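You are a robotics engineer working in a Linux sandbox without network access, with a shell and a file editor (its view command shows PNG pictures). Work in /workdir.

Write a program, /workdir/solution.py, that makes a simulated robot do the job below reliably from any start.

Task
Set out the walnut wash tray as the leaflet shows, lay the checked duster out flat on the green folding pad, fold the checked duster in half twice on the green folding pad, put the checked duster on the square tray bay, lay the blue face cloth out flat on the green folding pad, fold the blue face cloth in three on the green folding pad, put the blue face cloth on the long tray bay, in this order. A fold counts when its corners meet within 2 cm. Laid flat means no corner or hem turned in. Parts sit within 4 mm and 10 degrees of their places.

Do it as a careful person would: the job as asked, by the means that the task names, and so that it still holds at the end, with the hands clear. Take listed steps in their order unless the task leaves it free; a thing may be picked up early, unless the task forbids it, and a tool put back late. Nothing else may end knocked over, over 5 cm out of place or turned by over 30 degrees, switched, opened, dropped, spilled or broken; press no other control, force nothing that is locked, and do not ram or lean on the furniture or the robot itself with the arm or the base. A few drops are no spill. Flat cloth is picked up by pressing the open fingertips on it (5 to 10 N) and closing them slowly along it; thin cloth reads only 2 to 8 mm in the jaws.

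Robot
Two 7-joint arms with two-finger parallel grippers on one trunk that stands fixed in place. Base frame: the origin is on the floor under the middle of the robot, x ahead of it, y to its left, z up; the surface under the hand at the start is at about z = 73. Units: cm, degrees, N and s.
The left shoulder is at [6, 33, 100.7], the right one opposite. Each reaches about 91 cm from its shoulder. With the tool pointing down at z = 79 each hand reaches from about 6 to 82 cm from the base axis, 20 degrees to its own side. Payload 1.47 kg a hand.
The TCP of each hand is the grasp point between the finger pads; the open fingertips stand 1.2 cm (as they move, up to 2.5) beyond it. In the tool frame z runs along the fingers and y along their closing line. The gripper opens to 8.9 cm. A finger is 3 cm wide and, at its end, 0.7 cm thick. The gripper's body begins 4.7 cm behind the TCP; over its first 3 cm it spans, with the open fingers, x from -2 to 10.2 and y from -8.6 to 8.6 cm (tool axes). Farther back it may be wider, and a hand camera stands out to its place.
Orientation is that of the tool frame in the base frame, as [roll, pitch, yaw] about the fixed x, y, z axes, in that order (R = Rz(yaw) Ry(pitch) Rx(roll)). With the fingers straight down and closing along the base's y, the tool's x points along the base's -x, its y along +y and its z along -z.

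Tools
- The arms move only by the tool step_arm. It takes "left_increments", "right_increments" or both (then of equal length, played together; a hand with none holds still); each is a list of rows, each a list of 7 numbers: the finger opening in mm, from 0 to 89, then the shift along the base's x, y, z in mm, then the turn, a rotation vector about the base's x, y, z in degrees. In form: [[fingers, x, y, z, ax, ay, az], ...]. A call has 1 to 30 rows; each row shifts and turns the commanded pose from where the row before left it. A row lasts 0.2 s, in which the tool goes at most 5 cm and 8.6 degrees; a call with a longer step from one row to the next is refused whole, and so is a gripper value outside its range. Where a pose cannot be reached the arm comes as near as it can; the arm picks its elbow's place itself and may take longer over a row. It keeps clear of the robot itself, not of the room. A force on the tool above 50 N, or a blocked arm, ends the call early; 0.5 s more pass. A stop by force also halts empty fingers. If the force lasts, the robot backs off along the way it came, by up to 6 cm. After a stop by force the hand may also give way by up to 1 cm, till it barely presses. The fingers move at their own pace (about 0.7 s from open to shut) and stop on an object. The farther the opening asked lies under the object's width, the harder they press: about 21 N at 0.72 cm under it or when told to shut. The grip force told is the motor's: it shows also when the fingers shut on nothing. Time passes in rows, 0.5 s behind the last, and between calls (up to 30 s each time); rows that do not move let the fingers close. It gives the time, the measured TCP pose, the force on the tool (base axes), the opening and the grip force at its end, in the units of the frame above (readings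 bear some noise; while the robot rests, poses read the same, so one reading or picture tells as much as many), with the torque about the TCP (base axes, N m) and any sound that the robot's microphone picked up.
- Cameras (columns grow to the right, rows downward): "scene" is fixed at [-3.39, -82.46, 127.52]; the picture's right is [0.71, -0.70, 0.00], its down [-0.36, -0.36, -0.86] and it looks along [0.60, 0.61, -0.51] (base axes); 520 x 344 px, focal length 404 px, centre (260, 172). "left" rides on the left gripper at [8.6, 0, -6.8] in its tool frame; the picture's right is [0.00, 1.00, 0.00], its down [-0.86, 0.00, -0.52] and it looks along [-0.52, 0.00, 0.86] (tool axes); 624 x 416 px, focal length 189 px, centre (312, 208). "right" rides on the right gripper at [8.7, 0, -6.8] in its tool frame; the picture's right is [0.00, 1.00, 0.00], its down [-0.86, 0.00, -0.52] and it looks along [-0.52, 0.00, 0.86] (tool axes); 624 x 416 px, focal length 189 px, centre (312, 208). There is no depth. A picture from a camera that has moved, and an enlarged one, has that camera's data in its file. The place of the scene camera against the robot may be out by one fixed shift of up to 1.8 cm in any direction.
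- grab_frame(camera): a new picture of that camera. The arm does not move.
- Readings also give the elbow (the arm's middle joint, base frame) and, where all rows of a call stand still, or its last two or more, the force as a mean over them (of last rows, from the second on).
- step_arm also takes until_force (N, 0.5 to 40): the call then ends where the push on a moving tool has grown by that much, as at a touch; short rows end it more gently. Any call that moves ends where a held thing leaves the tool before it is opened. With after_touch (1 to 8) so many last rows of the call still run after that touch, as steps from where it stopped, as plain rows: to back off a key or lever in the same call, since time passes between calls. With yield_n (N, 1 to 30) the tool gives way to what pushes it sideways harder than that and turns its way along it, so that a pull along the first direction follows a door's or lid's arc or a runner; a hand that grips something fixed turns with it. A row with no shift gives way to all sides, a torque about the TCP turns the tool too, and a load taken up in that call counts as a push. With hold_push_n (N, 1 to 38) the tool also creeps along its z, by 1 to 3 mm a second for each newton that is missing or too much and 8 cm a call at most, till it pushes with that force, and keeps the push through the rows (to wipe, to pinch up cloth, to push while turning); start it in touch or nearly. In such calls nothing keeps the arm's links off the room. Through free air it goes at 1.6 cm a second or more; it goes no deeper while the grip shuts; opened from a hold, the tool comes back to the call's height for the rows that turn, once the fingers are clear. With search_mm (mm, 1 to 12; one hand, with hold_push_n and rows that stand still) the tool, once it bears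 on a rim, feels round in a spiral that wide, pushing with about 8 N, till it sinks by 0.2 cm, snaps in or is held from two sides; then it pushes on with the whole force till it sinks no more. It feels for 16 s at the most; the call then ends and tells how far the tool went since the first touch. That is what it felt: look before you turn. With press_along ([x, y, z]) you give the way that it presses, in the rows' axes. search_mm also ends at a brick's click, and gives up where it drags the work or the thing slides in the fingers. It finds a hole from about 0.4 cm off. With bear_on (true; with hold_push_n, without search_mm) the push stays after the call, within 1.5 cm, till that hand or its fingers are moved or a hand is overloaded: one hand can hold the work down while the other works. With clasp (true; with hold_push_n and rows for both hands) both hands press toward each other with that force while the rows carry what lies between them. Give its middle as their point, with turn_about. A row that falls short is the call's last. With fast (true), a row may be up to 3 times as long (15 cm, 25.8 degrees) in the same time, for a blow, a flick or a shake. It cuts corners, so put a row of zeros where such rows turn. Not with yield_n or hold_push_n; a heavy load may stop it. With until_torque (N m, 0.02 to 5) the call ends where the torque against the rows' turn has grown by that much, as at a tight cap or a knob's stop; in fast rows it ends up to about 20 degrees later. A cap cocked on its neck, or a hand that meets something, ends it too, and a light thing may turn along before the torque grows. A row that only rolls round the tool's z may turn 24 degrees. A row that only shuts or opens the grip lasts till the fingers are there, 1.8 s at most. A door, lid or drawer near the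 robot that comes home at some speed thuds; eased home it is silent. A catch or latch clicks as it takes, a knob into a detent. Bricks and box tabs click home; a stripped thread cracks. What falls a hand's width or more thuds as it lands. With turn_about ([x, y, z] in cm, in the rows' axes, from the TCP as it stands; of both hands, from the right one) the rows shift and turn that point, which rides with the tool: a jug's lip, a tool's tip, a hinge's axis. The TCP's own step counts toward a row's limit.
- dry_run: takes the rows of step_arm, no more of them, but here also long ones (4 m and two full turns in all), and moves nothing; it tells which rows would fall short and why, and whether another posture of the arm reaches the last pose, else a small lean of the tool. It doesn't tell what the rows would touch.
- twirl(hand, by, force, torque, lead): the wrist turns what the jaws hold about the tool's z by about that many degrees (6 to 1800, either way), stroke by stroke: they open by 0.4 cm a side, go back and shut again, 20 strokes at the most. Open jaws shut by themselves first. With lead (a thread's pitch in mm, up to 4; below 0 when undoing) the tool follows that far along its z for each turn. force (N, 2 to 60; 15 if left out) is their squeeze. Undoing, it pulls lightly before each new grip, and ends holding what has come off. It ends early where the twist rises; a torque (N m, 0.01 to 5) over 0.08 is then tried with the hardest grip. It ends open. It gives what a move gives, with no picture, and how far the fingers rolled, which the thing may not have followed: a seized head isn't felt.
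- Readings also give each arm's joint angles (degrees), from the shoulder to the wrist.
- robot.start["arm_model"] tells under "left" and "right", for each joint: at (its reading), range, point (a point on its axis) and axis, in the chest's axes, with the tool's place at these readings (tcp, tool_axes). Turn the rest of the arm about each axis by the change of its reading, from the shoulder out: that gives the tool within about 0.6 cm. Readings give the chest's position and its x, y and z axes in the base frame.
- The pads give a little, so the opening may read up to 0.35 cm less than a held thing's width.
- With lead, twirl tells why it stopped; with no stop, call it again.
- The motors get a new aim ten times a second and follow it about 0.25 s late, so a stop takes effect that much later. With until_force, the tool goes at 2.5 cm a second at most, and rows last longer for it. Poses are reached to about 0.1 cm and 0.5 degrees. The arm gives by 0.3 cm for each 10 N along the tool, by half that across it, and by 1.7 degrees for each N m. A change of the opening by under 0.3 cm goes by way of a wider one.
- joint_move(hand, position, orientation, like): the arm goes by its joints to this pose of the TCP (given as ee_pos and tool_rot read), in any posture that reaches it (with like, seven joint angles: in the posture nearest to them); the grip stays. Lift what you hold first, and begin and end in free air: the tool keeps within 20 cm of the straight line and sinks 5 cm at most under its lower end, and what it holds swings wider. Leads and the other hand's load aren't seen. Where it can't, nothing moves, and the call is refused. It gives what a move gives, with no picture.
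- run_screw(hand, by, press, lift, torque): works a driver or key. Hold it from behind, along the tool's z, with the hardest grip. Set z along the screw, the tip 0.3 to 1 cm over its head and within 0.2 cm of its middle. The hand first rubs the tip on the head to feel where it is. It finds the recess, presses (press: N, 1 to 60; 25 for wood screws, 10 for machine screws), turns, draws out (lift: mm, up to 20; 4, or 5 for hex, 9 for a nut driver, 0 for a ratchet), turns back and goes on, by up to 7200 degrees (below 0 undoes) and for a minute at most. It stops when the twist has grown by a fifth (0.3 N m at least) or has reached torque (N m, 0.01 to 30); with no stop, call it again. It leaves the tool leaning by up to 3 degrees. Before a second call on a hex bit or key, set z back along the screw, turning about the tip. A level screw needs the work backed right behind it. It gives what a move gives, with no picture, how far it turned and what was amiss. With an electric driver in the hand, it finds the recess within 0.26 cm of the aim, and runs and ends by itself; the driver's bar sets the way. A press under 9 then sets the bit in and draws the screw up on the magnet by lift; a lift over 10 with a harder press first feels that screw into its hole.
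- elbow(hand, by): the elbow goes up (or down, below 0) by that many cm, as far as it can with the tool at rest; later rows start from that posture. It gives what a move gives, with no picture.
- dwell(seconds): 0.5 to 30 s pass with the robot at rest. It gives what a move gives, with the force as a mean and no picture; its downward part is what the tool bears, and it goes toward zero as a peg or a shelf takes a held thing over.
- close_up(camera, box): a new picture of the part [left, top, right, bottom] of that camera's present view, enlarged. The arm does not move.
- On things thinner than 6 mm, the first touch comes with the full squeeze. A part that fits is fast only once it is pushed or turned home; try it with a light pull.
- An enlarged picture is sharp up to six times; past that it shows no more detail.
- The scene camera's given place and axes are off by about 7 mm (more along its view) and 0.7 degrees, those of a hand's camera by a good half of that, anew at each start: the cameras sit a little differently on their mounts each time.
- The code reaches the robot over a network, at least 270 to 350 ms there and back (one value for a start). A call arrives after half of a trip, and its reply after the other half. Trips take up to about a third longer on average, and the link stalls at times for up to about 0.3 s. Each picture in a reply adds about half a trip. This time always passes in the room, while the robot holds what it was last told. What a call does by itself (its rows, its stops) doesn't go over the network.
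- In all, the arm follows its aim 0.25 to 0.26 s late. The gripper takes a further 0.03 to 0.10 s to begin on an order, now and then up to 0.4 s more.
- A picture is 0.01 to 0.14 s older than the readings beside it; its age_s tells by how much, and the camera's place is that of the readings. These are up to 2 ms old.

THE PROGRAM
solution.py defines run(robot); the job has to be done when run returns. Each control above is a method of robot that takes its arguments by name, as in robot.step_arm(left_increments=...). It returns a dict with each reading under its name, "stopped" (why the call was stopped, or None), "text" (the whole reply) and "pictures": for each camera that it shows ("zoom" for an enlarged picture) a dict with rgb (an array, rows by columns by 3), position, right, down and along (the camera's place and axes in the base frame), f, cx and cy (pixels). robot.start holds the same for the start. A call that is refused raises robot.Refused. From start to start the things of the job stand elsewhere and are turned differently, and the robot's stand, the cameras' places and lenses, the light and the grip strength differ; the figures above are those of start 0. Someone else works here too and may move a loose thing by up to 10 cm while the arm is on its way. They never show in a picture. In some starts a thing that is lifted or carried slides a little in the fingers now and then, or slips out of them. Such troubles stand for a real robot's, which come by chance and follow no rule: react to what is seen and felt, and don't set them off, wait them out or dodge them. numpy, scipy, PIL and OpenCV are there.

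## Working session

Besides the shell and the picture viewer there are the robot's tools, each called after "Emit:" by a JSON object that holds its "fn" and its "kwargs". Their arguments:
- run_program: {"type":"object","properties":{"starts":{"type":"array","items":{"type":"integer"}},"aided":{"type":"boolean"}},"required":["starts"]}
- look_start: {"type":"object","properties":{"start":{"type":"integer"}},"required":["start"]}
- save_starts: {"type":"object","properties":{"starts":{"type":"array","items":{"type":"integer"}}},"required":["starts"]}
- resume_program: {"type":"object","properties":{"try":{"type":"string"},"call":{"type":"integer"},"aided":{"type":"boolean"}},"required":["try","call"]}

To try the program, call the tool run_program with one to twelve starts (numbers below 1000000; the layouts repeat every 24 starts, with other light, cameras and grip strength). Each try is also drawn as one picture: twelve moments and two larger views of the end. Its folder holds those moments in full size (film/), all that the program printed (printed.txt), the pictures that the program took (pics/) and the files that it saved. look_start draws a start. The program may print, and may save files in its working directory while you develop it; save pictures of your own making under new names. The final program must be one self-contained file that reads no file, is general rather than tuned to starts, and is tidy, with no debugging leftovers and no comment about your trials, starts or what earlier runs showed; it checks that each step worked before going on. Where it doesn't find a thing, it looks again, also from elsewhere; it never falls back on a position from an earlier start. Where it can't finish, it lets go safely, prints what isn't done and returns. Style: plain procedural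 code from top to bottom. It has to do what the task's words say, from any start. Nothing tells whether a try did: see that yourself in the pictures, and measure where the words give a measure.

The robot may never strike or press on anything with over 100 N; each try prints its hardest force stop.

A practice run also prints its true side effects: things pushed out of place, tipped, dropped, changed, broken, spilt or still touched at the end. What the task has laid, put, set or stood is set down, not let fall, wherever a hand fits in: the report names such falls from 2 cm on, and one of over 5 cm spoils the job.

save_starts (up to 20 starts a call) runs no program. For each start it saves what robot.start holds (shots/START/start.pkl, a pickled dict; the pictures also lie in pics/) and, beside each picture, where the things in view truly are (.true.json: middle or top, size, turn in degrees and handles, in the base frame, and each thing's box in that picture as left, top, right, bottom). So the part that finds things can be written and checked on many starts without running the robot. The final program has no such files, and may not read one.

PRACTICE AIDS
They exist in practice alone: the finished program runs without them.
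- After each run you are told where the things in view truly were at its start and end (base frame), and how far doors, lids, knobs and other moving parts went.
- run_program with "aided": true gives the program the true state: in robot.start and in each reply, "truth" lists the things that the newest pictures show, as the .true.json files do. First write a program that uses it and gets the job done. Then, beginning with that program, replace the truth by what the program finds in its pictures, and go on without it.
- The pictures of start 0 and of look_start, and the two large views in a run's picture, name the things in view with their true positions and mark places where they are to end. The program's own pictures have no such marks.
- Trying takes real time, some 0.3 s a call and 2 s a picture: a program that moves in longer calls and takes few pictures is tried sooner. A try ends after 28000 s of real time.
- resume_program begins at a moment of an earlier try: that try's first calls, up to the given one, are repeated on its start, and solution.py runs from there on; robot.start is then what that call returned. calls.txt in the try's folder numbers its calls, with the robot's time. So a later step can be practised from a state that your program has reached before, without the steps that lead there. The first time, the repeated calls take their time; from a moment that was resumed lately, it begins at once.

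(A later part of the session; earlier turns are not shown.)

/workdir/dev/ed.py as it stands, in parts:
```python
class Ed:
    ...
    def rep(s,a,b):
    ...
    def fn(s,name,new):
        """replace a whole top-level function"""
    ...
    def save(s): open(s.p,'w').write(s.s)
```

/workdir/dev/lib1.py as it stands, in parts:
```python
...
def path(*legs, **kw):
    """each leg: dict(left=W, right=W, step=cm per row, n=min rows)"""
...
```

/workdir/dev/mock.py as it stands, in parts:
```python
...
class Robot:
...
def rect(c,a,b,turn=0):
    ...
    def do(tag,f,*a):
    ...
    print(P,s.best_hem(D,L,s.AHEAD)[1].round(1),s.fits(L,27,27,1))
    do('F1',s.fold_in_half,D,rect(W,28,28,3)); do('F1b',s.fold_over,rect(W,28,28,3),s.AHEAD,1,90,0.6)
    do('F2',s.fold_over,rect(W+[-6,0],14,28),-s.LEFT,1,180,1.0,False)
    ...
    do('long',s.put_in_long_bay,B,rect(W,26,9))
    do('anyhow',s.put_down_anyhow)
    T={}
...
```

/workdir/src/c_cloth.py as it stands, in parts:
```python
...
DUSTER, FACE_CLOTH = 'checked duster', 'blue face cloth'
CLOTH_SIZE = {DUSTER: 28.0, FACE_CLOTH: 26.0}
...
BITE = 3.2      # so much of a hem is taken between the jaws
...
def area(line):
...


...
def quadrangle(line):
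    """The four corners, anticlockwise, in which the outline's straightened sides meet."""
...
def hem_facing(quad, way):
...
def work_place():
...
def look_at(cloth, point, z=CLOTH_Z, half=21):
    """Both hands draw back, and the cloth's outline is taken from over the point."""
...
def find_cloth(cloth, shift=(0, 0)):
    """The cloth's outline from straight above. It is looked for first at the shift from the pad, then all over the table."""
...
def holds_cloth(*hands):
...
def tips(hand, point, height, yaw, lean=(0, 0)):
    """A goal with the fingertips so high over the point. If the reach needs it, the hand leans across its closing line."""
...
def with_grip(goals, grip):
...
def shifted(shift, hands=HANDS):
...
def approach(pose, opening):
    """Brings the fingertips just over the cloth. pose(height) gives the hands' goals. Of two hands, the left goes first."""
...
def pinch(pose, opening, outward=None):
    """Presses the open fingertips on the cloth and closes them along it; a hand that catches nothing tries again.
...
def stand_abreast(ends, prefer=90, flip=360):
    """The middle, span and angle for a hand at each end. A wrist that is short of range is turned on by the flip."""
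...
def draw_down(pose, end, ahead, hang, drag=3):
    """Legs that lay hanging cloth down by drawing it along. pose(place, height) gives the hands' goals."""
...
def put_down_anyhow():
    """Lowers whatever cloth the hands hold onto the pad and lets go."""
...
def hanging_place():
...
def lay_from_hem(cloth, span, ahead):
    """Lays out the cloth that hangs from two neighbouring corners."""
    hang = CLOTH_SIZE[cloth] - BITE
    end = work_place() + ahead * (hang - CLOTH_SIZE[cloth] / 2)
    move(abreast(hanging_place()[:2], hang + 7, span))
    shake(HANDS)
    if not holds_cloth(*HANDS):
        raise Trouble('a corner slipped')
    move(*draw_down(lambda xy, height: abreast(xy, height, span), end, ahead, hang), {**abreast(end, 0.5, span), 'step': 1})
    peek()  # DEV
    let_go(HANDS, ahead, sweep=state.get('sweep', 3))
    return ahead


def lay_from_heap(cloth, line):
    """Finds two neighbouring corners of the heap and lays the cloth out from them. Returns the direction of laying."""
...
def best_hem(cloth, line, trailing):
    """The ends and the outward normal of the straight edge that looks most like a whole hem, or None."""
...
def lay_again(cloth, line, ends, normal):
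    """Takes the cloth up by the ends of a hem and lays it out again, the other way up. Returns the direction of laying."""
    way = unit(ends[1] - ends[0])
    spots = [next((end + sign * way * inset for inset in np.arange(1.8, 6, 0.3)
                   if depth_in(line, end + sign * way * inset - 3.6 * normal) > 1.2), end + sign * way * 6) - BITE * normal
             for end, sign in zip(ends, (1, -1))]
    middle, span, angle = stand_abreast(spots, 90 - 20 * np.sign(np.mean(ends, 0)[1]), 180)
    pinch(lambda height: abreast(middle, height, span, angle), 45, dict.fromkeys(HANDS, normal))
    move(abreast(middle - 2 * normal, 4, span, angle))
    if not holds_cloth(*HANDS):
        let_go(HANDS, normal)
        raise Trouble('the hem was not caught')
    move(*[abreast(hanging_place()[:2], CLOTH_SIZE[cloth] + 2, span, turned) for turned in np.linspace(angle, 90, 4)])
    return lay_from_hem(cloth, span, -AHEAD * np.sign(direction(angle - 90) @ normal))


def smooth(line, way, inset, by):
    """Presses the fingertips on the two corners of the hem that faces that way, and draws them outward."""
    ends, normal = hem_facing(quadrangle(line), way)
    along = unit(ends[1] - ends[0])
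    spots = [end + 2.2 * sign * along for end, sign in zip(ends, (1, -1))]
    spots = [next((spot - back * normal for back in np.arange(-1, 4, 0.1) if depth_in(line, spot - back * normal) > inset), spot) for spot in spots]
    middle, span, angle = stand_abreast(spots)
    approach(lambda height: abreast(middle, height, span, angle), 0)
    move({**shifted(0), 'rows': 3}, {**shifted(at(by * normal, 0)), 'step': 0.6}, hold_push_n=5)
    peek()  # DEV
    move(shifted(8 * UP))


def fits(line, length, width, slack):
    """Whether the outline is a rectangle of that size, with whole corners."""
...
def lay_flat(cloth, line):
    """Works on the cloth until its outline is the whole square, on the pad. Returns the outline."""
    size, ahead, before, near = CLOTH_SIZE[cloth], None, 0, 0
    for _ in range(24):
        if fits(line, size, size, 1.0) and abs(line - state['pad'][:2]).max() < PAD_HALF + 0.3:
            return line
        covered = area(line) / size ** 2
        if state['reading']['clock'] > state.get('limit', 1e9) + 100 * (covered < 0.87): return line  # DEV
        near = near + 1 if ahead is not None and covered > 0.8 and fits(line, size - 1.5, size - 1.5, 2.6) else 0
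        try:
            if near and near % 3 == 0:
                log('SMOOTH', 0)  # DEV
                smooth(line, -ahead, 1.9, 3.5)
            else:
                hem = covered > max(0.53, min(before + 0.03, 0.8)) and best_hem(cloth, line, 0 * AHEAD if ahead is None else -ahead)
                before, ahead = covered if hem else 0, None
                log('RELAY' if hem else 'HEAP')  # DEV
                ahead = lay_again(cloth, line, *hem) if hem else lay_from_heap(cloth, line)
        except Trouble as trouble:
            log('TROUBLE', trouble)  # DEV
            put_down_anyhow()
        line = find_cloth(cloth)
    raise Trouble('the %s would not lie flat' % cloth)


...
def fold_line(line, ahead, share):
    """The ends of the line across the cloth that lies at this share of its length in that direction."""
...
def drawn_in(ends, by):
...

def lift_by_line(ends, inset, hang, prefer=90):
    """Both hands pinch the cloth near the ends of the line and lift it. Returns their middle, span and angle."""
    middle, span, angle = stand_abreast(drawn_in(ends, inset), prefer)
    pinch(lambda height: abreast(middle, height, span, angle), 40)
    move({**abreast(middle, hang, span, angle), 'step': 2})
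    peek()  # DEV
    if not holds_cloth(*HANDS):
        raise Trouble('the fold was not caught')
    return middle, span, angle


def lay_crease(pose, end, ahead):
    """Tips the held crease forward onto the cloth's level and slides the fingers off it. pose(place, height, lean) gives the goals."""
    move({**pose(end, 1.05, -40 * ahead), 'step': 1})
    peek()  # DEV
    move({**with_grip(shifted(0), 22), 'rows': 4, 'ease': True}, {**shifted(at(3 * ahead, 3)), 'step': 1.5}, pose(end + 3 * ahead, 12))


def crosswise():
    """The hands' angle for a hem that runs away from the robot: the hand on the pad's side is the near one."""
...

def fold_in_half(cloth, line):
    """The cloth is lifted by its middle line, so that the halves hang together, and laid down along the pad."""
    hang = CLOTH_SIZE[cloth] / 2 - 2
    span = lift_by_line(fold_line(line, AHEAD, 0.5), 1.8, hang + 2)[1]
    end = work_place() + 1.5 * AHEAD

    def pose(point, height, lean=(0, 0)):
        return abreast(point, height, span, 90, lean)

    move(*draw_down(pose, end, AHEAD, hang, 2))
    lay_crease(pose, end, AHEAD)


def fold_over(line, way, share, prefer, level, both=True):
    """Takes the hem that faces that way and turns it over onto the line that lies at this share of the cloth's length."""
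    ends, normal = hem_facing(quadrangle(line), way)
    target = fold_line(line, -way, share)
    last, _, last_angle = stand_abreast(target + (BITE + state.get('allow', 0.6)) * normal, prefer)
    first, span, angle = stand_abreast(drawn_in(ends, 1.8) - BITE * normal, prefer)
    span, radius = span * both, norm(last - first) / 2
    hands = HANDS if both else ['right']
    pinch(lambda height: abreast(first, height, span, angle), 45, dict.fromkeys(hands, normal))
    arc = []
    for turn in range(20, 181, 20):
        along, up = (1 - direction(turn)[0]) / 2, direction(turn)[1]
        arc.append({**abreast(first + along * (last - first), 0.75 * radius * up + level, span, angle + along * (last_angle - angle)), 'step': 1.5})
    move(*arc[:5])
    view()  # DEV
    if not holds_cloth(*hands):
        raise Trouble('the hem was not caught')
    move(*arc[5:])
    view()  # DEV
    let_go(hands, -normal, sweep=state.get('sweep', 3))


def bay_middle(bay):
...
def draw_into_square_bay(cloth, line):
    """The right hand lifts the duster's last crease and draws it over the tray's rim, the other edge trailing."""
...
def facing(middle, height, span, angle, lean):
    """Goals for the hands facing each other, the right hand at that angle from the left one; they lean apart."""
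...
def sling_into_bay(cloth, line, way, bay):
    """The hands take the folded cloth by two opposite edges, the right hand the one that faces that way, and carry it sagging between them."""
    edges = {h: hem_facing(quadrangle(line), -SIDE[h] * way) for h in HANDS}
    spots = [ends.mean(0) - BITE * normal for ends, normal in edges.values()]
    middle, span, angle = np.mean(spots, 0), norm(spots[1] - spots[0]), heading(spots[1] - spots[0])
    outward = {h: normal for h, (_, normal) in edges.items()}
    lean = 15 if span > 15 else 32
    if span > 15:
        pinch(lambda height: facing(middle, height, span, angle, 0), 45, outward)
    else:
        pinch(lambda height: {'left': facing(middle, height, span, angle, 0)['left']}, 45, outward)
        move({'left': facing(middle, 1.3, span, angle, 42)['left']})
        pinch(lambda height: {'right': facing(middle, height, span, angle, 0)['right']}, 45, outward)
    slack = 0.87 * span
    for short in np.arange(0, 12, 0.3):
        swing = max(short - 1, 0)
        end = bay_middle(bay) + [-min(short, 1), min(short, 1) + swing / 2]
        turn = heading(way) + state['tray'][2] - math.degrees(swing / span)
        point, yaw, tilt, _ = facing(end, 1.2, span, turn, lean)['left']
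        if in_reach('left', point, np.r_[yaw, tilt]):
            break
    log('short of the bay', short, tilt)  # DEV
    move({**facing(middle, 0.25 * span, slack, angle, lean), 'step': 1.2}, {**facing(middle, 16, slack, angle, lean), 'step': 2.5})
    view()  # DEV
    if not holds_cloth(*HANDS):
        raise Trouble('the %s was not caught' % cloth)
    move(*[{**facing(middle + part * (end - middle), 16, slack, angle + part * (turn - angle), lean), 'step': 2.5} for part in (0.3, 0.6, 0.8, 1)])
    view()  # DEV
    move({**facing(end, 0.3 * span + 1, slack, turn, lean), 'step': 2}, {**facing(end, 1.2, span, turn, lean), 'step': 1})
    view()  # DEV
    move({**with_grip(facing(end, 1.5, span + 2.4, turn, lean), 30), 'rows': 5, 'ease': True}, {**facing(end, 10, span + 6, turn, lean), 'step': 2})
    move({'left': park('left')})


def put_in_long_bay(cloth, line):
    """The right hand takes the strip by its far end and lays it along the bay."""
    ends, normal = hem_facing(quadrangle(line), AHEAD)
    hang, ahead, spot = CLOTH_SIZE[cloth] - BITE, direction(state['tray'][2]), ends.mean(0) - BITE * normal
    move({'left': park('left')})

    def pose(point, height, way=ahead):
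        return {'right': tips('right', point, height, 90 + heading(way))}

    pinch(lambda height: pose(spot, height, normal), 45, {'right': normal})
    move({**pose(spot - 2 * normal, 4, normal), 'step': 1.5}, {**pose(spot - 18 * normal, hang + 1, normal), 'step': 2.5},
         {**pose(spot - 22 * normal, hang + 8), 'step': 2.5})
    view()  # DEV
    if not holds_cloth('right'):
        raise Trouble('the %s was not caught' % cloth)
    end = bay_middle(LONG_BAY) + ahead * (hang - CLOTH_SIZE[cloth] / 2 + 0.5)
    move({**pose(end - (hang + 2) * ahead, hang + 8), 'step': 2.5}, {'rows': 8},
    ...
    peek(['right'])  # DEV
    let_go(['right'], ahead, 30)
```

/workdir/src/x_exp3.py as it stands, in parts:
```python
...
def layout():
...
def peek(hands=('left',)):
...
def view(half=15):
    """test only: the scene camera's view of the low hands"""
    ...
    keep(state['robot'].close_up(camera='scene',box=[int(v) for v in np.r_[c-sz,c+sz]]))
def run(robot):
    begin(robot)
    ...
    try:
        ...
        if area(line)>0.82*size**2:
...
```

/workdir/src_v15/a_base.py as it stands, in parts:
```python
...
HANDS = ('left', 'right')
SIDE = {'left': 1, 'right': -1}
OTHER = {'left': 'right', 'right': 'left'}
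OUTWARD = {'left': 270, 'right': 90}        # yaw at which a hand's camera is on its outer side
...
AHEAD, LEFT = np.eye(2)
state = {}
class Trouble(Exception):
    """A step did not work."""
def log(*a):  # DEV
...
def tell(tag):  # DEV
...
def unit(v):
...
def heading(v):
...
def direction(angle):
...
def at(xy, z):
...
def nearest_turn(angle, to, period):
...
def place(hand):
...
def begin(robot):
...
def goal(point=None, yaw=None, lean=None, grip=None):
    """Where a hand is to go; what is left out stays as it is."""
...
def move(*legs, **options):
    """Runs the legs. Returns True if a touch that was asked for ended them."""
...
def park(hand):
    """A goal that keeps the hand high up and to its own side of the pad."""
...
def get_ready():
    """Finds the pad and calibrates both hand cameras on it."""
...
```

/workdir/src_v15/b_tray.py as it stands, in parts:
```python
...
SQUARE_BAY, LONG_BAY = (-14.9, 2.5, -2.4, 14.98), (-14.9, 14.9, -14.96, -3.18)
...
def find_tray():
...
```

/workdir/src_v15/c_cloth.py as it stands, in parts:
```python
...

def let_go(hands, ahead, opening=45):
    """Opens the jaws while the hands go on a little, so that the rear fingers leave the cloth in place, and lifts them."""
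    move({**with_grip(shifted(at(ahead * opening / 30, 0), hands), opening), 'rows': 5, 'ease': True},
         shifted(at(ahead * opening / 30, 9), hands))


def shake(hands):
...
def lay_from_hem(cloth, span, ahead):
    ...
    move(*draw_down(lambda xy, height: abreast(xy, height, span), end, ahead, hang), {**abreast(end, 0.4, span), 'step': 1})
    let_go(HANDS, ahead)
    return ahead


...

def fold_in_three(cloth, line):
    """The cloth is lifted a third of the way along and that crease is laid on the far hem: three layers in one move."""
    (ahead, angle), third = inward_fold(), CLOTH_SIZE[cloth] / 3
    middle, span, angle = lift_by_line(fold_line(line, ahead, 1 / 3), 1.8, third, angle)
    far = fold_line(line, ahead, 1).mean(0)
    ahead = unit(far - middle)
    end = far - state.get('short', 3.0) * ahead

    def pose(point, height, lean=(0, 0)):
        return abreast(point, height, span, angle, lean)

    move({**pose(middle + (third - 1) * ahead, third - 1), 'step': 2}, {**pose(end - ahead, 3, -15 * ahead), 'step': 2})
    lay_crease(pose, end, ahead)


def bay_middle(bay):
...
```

View /workdir/dev/m1.png

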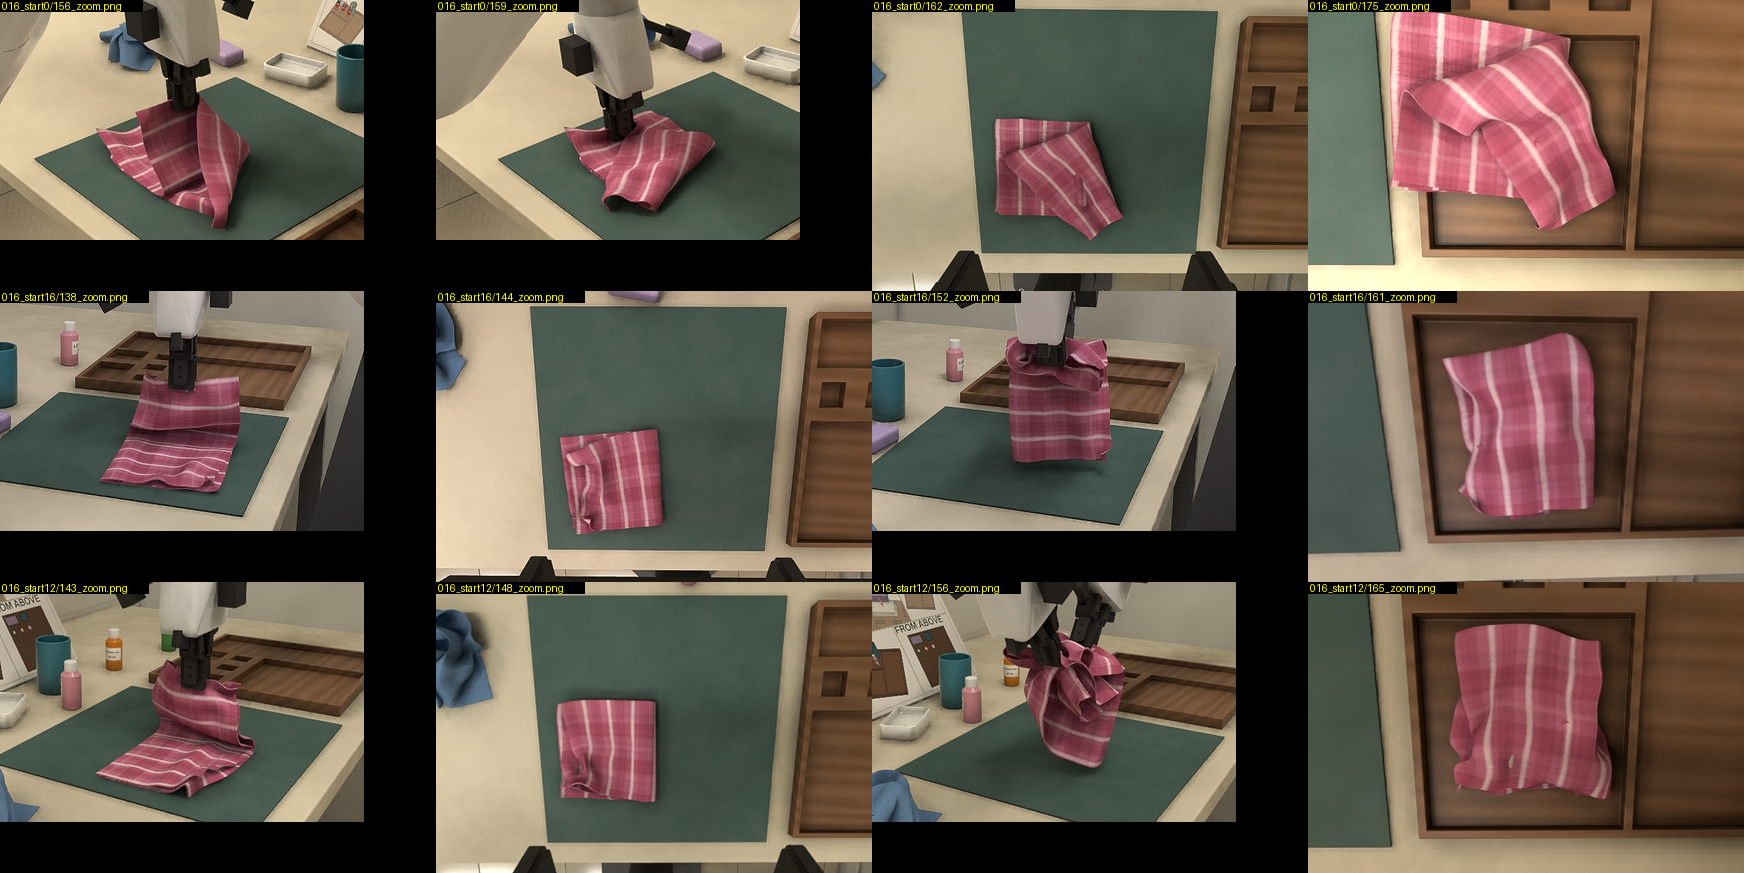

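View /workdir/dev/m.png

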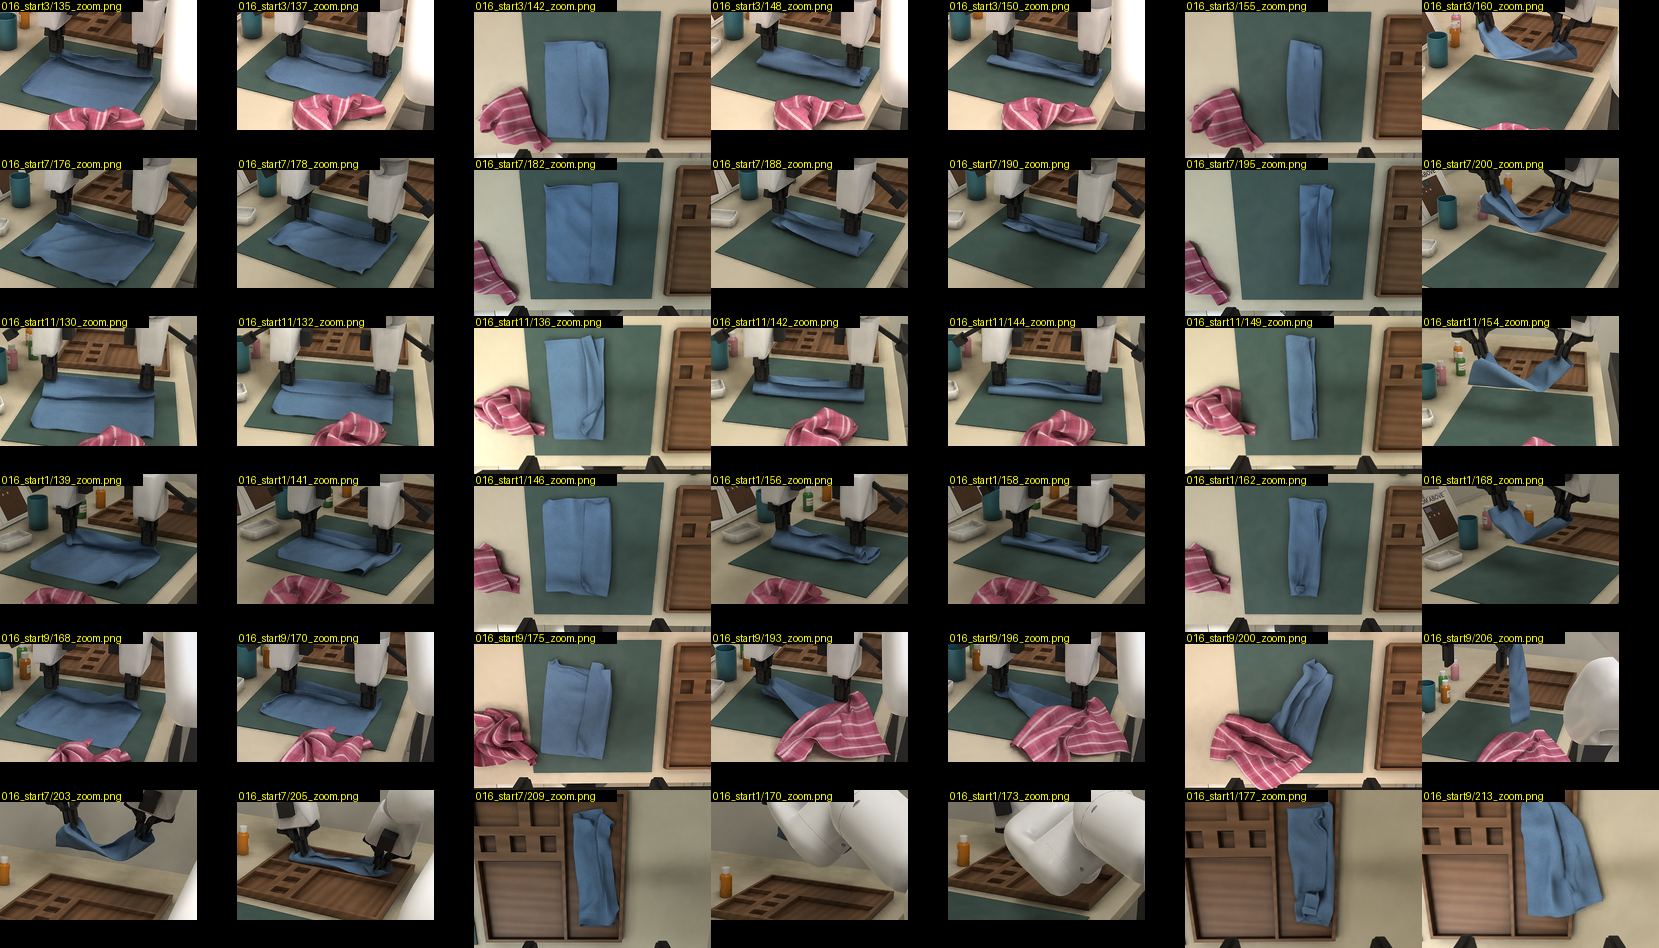

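```bash
cd /workdir; for s in 0 4 10 6 12 16 3 7 11 1 5 9; do echo "== $s: $(sed -n '/FOLD/,$p' runs/016_start$s/log.txt | grep -E "pinched|MISS" | sed -E 's/.*L\[[^,]*, [^,]*, ([0-9.]*)\] w([0-9.]*) R\[[^,]*, [^,]*, ([0-9.]*)\] w([0-9.]*)/L\1:\2 R\3:\4 |/; s/.*MISS/MISS/' | sed -E 's/L(10|9)[0-9.]*:[0-9.]* //; s/R(10|9)[0-9.]*:[0-9.]* //' | tr '\n' ' ')"; done; grep -h short runs/016_start{3,11,1,7}/log.txt | cut -c1-260; grep -c pinched runs/016_start*/log.txt | awk -F: '{s+=$2} END{print s}'; grep -h MISS runs/016_start*/log.txt | wc -l; tail -n 12 runs/016_start5/log.txt | grep -E "pinched|end"
```

```text
== 0: L75.96:0.5 R75.94:0.39 | R75.97:0.17 | R76.05:0.41 | 
== 4: L75.95:0.19 R75.92:0.24 | R75.99:0.18 | R76.09:0.43 | 
== 10: L75.92:0.17 R75.96:0.59 | R76.05:0.66 | R76.03:0.28 | 
== 6: L75.88:0.01 R75.98:0.47 | MISS ['left'] L75.92:0.52 R76.01:0.24 | R76.0:0.22 | L76.17:0.65 | L76.23:0.17 R76.11:0.37 | 
== 12: L75.95:0.24 R75.93:0.42 | R76.01:0.26 | L76.17:0.54 | L76.2:0.19 R76.15:0.29 | 
== 16: L75.93:0.21 R75.94:0.25 | R76.52:0.28 | L76.2:0.43 | L76.04:0.19 R76.14:0.53 | 
== 3: L75.96:0.51 R75.94:0.44 | L75.96:0.91 R75.94:0.26 | L76.08:0.91 R76.16:0.36 | 
== 7: L75.96:0.89 R76.05:0.8 | L75.93:0.23 R76.11:0.75 | L76.07:0.42 R76.18:0.38 | 
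== 11: L75.94:0.2 R75.92:0.24 | L75.94:0.28 R75.92:0.28 | L76.2:0.36 R76.24:0.24 | 
== 1: L76.04:0.21 R75.96:0.35 | L75.9:0.23 R75.98:0.0 | MISS ['right'] L75.93:0.23 R76.03:0.46 | L76.3:0.67 R76.08:0.36 | 
== 5: L75.94:0.4 R75.9:0.23 | 
== 9: L76.06:0.67 R75.96:0.2 | L75.92:0.28 R75.89:0.0 | MISS ['right'] L75.94:0.28 R75.92:0.0 | MISS ['right'] L75.94:0.28 R76.03:0.22 | R76.29:0.33 | 
340s #36 short of the bay 2.1 [11.74, -56.77]
378s #39 short left [40.0, 26.62, 104.0, 270.0, 0.0, 0.0, 89.0] [32.54, -37.67, 88.34] [110.76, 10.95, -35.65] [-73.9, -55.5, 128.1, 82.4, 75.1, 33.8, -42.9]
339s #34 short of the bay 0.0 [15.0, -4.02]
358s #37 short left [26.98, -36.39, 85.81, 89.94, 15.0, -4.02, 30.0] [27.9, -36.46, 81.2] [90.08, 14.78, -3.72] [61.4, 62.9, 31.2, 53.7, -45.4, 66.4, 3.9]
347s #37 short of the bay 0.0 [15.08, -55.98]
405s #48 short of the bay 0.0 [15.04, -21.98]
110
10
287s #32 [pinched] rt=1274 L[52.06, -11.32, 75.94] w0.4 R[32.04, -11.41, 75.9] w0.23
291s #33 [end] rt=1306 L[52.18, -5.31, 79.81] w0.0 R[32.04, -5.62, 79.84] w0.23
```

```bash
cd /workdir; cp -r src src_v16; cat > /tmp/e3.py <<'E'
import sys; sys.path.insert(0,'/workdir/dev')
from ed import Ed
e=Ed('c_cloth.py')
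e.rep("""    let_go(HANDS, ahead, sweep=state.get('sweep', 3))
    return ahead""","""    let_go(HANDS, ahead)
    return ahead""")
e.fn('let_go','''
def let_go(hands, ahead, opening=45):
    """Opens the jaws while the hands go on a little, so that the rear fingers leave the cloth in place, and lifts them."""
    move({**with_grip(shifted(at(ahead * opening / 25, 0), hands), opening), 'rows': 5, 'ease': True},
         shifted(at(ahead * opening / 25, 9), hands))
''')
e.rep("return lay_from_hem(cloth, span, -AHEAD * np.sign(direction(angle - 90) @ normal))","return lay_from_hem(cloth, span, -state.get('turned', 1) * AHEAD * np.sign(direction(angle - 90) @ normal))")
e.rep("def smooth(line","""def lay_by_flange(cloth, line, way, ahead):
    \"\"\"The pinch leaves the hem standing up. Taken by this flange, the cloth is laid out once more without a new crease.\"\"\"
    ends, normal = hem_facing(quadrangle(line), way)
    middle, span, angle = stand_abreast(drawn_in(ends, 2.3) - 0.6 * normal)
    approach(lambda height: abreast(middle, height, span, angle), 40)
    move(abreast(middle, 0.3, span, angle), {**with_grip(abreast(middle, 0.3, span, angle), 0), 'rows': 6, 'ease': True})
    tell('flange')  # DEV
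    peek()  # DEV
    move(abreast(middle - 2 * normal, 4, span, angle))
    if not holds_cloth(*HANDS):
        let_go(HANDS, normal)
        raise Trouble('the hem was not caught')
    hang = CLOTH_SIZE[cloth] - 1.4
    end = work_place() + ahead * (hang - CLOTH_SIZE[cloth] / 2)

    def pose(point, height, lean=(0, 0)):
        return abreast(point, height, span, 90, lean)

    move(pose(hanging_place()[:2], hang + 5))
    move(*draw_down(pose, end, ahead, hang), {**pose(end, 0.7), 'step': 1})
    peek()  # DEV
    let_go(HANDS, ahead)


def iron(line, way):
    ends, normal = hem_facing(quadrangle(line), way)
    hand = 'left' if state['pad'][1] > 0 else 'right'
    first, last = sorted(drawn_in(ends, 0.3), key=lambda p: p[1] * SIDE[hand])
    yaw = nearest_turn(heading(normal), 180, 180)
    approach(lambda height: {hand: tips(hand, first - 3 * normal, height, yaw)}, 0)
    move({hand: tips(hand, first - 3 * normal, 0.3, yaw)}, {hand: tips(hand, first + 0.5 * normal, 0.3, yaw), 'step': 0.7},
         {hand: tips(hand, (first + last) / 2 + 0.5 * normal, 0.3, yaw), 'step': 1})
    peek([hand])  # DEV
    move({hand: tips(hand, last + 0.5 * normal, 0.3, yaw), 'step': 1}, {hand: tips(hand, last + 1.5 * normal, 8, yaw)})


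def smooth(line""")
e.rep("""        near = near + 1 if ahead is not None and covered > 0.8 and fits(line, size - 1.5, size - 1.5, 2.6) else 0
        try:
            if near and near % 3 == 0:
                log('SMOOTH', 0)  # DEV
                smooth(line, -ahead, 1.9, 3.5)
            else:
                hem = covered > max(0.53, min(before + 0.03, 0.8)) and best_hem(cloth, line, 0 * AHEAD if ahead is None else -ahead)
                before, ahead = covered if hem else 0, None
                log('RELAY' if hem else 'HEAP')  # DEV
                ahead = lay_again(cloth, line, *hem) if hem else lay_from_heap(cloth, line)
""","""        state['ahead'] = AHEAD if ahead is None else ahead  # DEV
        if ahead is not None and before and covered > 0.86 and fits(line, size - 1, size - 1, 2.2): return line  # DEV
        try:
            hem = covered > max(0.53, min(before + 0.03, 0.8)) and best_hem(cloth, line, 0 * AHEAD if ahead is None else -ahead)
            before, ahead = covered if hem else 0, None
            log('RELAY' if hem else 'HEAP')  # DEV
            ahead = lay_again(cloth, line, *hem) if hem else lay_from_heap(cloth, line)
""")
e.fn('lift_by_line','''
def lift_by_line(spots, hang, prefer):
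    """Both hands pinch the cloth at the spots and lift it. Returns their middle, span and angle.
    Where the spots are close, the near hand pinches first and leans out of the other's way."""
    middle, span, angle = stand_abreast(spots, prefer)
    if span > 15:
        pinch(lambda height: abreast(middle, height, span, angle), 40)
    else:
        near = 'right' if direction(angle)[0] > 0 else 'left'
        aside = SIDE[near] * direction(angle) * splay_for(span)
        pinch(lambda height: {near: abreast(middle, height, span, angle, aside)[near]}, 40)
        move({near: abreast(middle, 0.5, span, angle, -aside)[near]})
        pinch(lambda height: {OTHER[near]: abreast(middle, height, span, angle, -aside)[OTHER[near]]}, 40)
        move(abreast(middle, 1.5, span, angle))
    move({**abreast(middle, hang, span, angle), 'step': 2})
    view()  # DEV
    if not holds_cloth(*HANDS):
        raise Trouble('the fold was not caught')
    return middle, span, angle
''')
e.fn('abreast','''
def splay_for(span):
    """How far each of two hands has to lean outward when their fingertips are so close."""
    return 2.9 * (15 + 5 * any(flip % 360 for flip in state['flip'].values()) - span)


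def abreast(middle, height, span, angle=90, lean=(0, 0), splay=0):
    """Goals for both hands side by side, the left hand at that angle from the right one; with no span, for the right alone."""
    way, splay = direction(angle), max(splay, splay_for(span)) if span else 0
    return {h: tips(h, middle + SIDE[h] * span / 2 * way, height, OUTWARD[h] + angle - 90 + state['flip'][h],
                    np.asarray(lean) - SIDE[h] * splay * way) for h in (HANDS if span else ['right'])}
''')
e.fn('fold_in_half','''
def fold_in_half(cloth, spots, prefer, end, ahead):
    """The cloth is lifted by its middle line, so that the halves hang together, and laid down with the crease at the end."""
    hang = CLOTH_SIZE[cloth] / 2 - 2
    span = lift_by_line(spots, hang + 2, prefer)[1]

    def pose(point, height, lean=(0, 0)):
        return abreast(point, height, span, prefer, lean)

    move(*draw_down(pose, end, ahead, hang, 2))
    lay_crease(pose, end, ahead)


def fold_once(cloth, line):
    end = np.array([max(state['pad'][0] - 4, 42), state['pad'][1]])
    fold_in_half(cloth, drawn_in(fold_line(line, AHEAD, 0.5), 1.8), 90, end, -AHEAD)


def fold_twice(cloth, line):
    near, far = sorted(fold_line(line, LEFT, 0.5), key=lambda end: end[0])
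    spots = np.array([near + state.get('inset', 2.6) * unit(far - near), far - 1.8 * unit(far - near)])
    end = np.array([bay_middle(SQUARE_BAY)[0] + 0.4, state['pad'][1] - 2])
    fold_in_half(cloth, spots, crosswise(), end, -LEFT)
''')
e.fn('fold_over','''
def fold_in_three(cloth, line):
    """The cloth is lifted a third of the way along and that crease is laid on the far hem: three layers in one move."""
    ahead, third = LEFT if state['pad'][1] < 0 else -LEFT, CLOTH_SIZE[cloth] / 3
    middle, span, angle = lift_by_line(drawn_in(fold_line(line, ahead, 1 / 3), 1.8), third, crosswise())
    far = fold_line(line, ahead, 1).mean(0)
    ahead = unit(far - middle)
    end = far - state.get('short', 3.0) * ahead

    def pose(point, height, lean=(0, 0)):
        return abreast(point, height, span, angle, lean)

    move({**pose(middle + (third - 1) * ahead, third - 1), 'step': 2}, {**pose(end - ahead, 3, -15 * ahead), 'step': 2})
    lay_crease(pose, end, ahead)
''')
e.rep("""    move({**pose(end, 1.05, -40 * ahead), 'step': 1})
    peek()  # DEV""","""    move({**pose(end, 1.05, -40 * ahead), 'step': 1})
    view()  # DEV""")
e.rep("""    spots = [ends.mean(0) - BITE * normal for ends, normal in edges.values()]""","""    spots = [ends.mean(0) - state['bite'] * normal for ends, normal in edges.values()]""")
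e.rep("""    outward = {h: normal for h, (_, normal) in edges.items()}
    lean = 15 if span > 15 else 32
    if span > 15:
        pinch(lambda height: facing(middle, height, span, angle, 0), 45, outward)
    else:
        pinch(lambda height: {'left': facing(middle, height, span, angle, 0)['left']}, 45, outward)
        move({'left': facing(middle, 1.3, span, angle, 42)['left']})
        pinch(lambda height: {'right': facing(middle, height, span, angle, 0)['right']}, 45, outward)
    slack = 0.87 * span
""","""    lean = 15
    pinch(lambda height: facing(middle, height, span, angle, state['tilt']), state['opening'], {h: state['pin'] * normal for h, (_, normal) in edges.items()})
    span -= (1 - state['pin']) * state['opening'] / 10
    slack = 0.9 * span
""")
e.rep("""    move({'left': park('left')})


def put_in_long_bay""","""    move({'right': goal(place('right') + [-4, -10, 16])})
    move({'left': goal(place('left') + [0, 12, 8])}, {'left': park('left')})


def put_in_long_bay""")
e.rep("{**facing(end, 10, span + 6, turn, lean), 'step': 2})","{**facing(end, 4.5, span + 4, turn, lean), 'step': 2})")
e.fn('put_in_long_bay','')
e.save()
s=open('/workdir/src/x_exp3.py').read()
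head=s[:s.index('def run(')]
open('/workdir/src/x_exp4.py','w').write(head+'''
def attempt(f,*a):
    log('X'+f.__name__)
    try: f(*a)
    except Trouble as t: log('TROUBLE',t); put_down_anyhow()
def run(robot):
    begin(robot)
    n=layout(); cloth=DUSTER if n in DUSTERS else FACE_CLOTH; size=CLOTH_SIZE[cloth]; k=(DUSTERS if n in DUSTERS else BLUES).index(n)
    try:
        get_ready(); find_tray(); tell('ready'); state['limit']=250
        line=lay_flat(cloth,find_cloth(cloth,(2,26))); a=state['ahead']
        if area(line)>0.82*size**2:
            if k%2==0:
                attempt(iron,line,a); line=find_cloth(cloth)
                if not fits(line,size,size,0.9): attempt(lay_by_flange,cloth,line,a,a); line=find_cloth(cloth)
            else:
                attempt(lay_by_flange,cloth,line,a,-a if k==1 else a); line=find_cloth(cloth)
                if state['reading']['clock']<290 and cloth==FACE_CLOTH:
                    state['turned']=-1; attempt(lay_again,cloth,line,*hem_facing(quadrangle(line),-AHEAD)); line=find_cloth(cloth)
                    attempt(smooth,line,AHEAD,1.9,7); line=find_cloth(cloth)
            log('FOLD')
            if cloth==DUSTER:
                fold_once(cloth,line); line=find_cloth(cloth); state['inset']=(2.6,2.0,3.2)[k%3]
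                fold_twice(cloth,line); line=find_cloth(cloth)
                draw_into_square_bay(cloth,line)
                look_at(cloth,bay_middle(SQUARE_BAY),74.2,13)
            else:
                fold_in_three(cloth,line); line=find_cloth(cloth)
                state.update([dict(bite=3.0,tilt=0,opening=40,pin=0),dict(bite=1.4,tilt=0,opening=50,pin=0),dict(bite=3.4,tilt=5,opening=45,pin=1)][k%3])
                sling_into_bay(cloth,line,AHEAD,LONG_BAY)
                look_at(cloth,bay_middle(LONG_BAY),74.2,17)
    except Exception as e:
        import traceback; log(traceback.format_exc()[-500:])
    tell('end'); pickle.dump(state['replies'],open('log.pkl','wb'))
DUSTERS=[0,4,10,6,12,16]; BLUES=[3,7,11,1,5,15]
''')
m=open('/workdir/dev/mock.py').read()
i=m.index("    do('F1',s.fold_in_half"); j=m.index("    do('anyhow'")
m=m[:i]+'''    for k in(1,-1): do('flange',s.lay_by_flange,B,rect(W,25,26,3),s.AHEAD,k*s.AHEAD)
    do('iron',s.iron,rect(W,25,26,3),s.AHEAD)
    do('F1',s.fold_once,D,rect(W,28,28,3))
    do('F2',s.fold_twice,D,rect([max(P[0]-4,42)+5,P[1]],14,28))
    do('sled',s.draw_into_square_bay,D,rect(P+[-6,3],14,14))
    do('Z',s.fold_in_three,B,rect(W,26,26,3)); S.update(bite=3.0,tilt=0,opening=40,pin=0)
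    do('slingL',s.sling_into_bay,B,rect(W+[0,8.7*(1 if P[1]<0 else -1)],26,9),s.AHEAD,s.LONG_BAY)
'''+m[j:]
open('/workdir/dev/mock.py','w').write(m)
E
python3 /tmp/e3.py; cat src/a_base.py src/b_tray.py src/c_cloth.py src/x_exp4.py > solution.py; python3 dev/undef.py; python3 dev/mock.py
```

```text
undefined set()
unused ['set_out_tray'] dups []
[ 50.5 -11.5] [1.  0.1] True
    short of the bay 11.7 [11.76895929 -9.30008588]
   F2 hands=(-2.6, [48.0, -18.0, 81.0], [180.0, 35.0, 30.0], [39.0, -18.0, 81.0], [360.0, 16.0, 35.0]) llean=54
   look hands=(-0.1, [50.0, -16.0, 91.0], [180.0, -6.0, -2.0], [39.0, -22.0, 91.0], [304.0, 12.0, -0.0])
   slingL lfar=73.8 llow=74.5 llean=54
[45.5 -6.5] [1.  0.1] True
    short of the bay 3.0 [  7.90117994 -57.43319037]
   F2 hands=(-1.0, [44.0, -13.0, 79.0], [180.0, 10.0, 35.0], [34.0, -13.0, 80.0], [360.0, 6.0, 33.0])
   look hands=(0.2, [45.0, -12.0, 91.0], [180.0, -16.0, -0.0], [36.0, -18.0, 92.0], [296.0, 12.0, -0.0])
   slingL llean=58
[40.5 -6.5] [1.  0.1] True
    short of the bay 1.2 [ 14.32384572 -54.18327642]
   F2 hands=(-0.4, [40.0, -13.0, 79.0], [180.0, 1.0, 34.0], [29.0, -13.0, 80.0], [360.0, -3.0, 22.0])
   look hands=(0.1, [40.0, -12.0, 91.0], [180.0, -16.0, -0.0], [31.0, -18.0, 92.0], [296.0, 12.0, -0.0])
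   slingL llean=56
[50.5 -1.5] [1.  0.1] True
    short of the bay 0.3 [ 15. -56.]
   F2 hands=(-0.1, [49.0, -8.0, 79.0], [180.0, 7.0, 36.0], [39.0, -8.0, 80.0], [360.0, 16.0, 40.0])
   look hands=(1.2, [50.0, -6.0, 91.0], [180.0, -15.0, -0.0], [39.0, -13.0, 92.0], [296.0, 12.0, -0.0])
   slingL llean=58
[40.5  8.5] [1.  0.1] True
   F2 hands=(2.4, [29.0, 22.0, 92.0], [0.0, 12.0, 2.0], [40.0, 22.0, 92.0], [180.0, -12.0, 0.0])
[45.5  3.5] [1.  0.1] True
[50.5  8.5] [1.  0.1] True
   F2 hands=(-0.0, [39.0, 22.0, 90.0], [0.0, 16.0, -0.0], [49.0, 22.0, 90.0], [180.0, 4.0, 0.0])
   look hands=(2.1, [39.0, 4.0, 92.0], [0.0, 16.0, -0.0], [48.0, -4.0, 92.0], [158.0, -12.0, 0.0])
```

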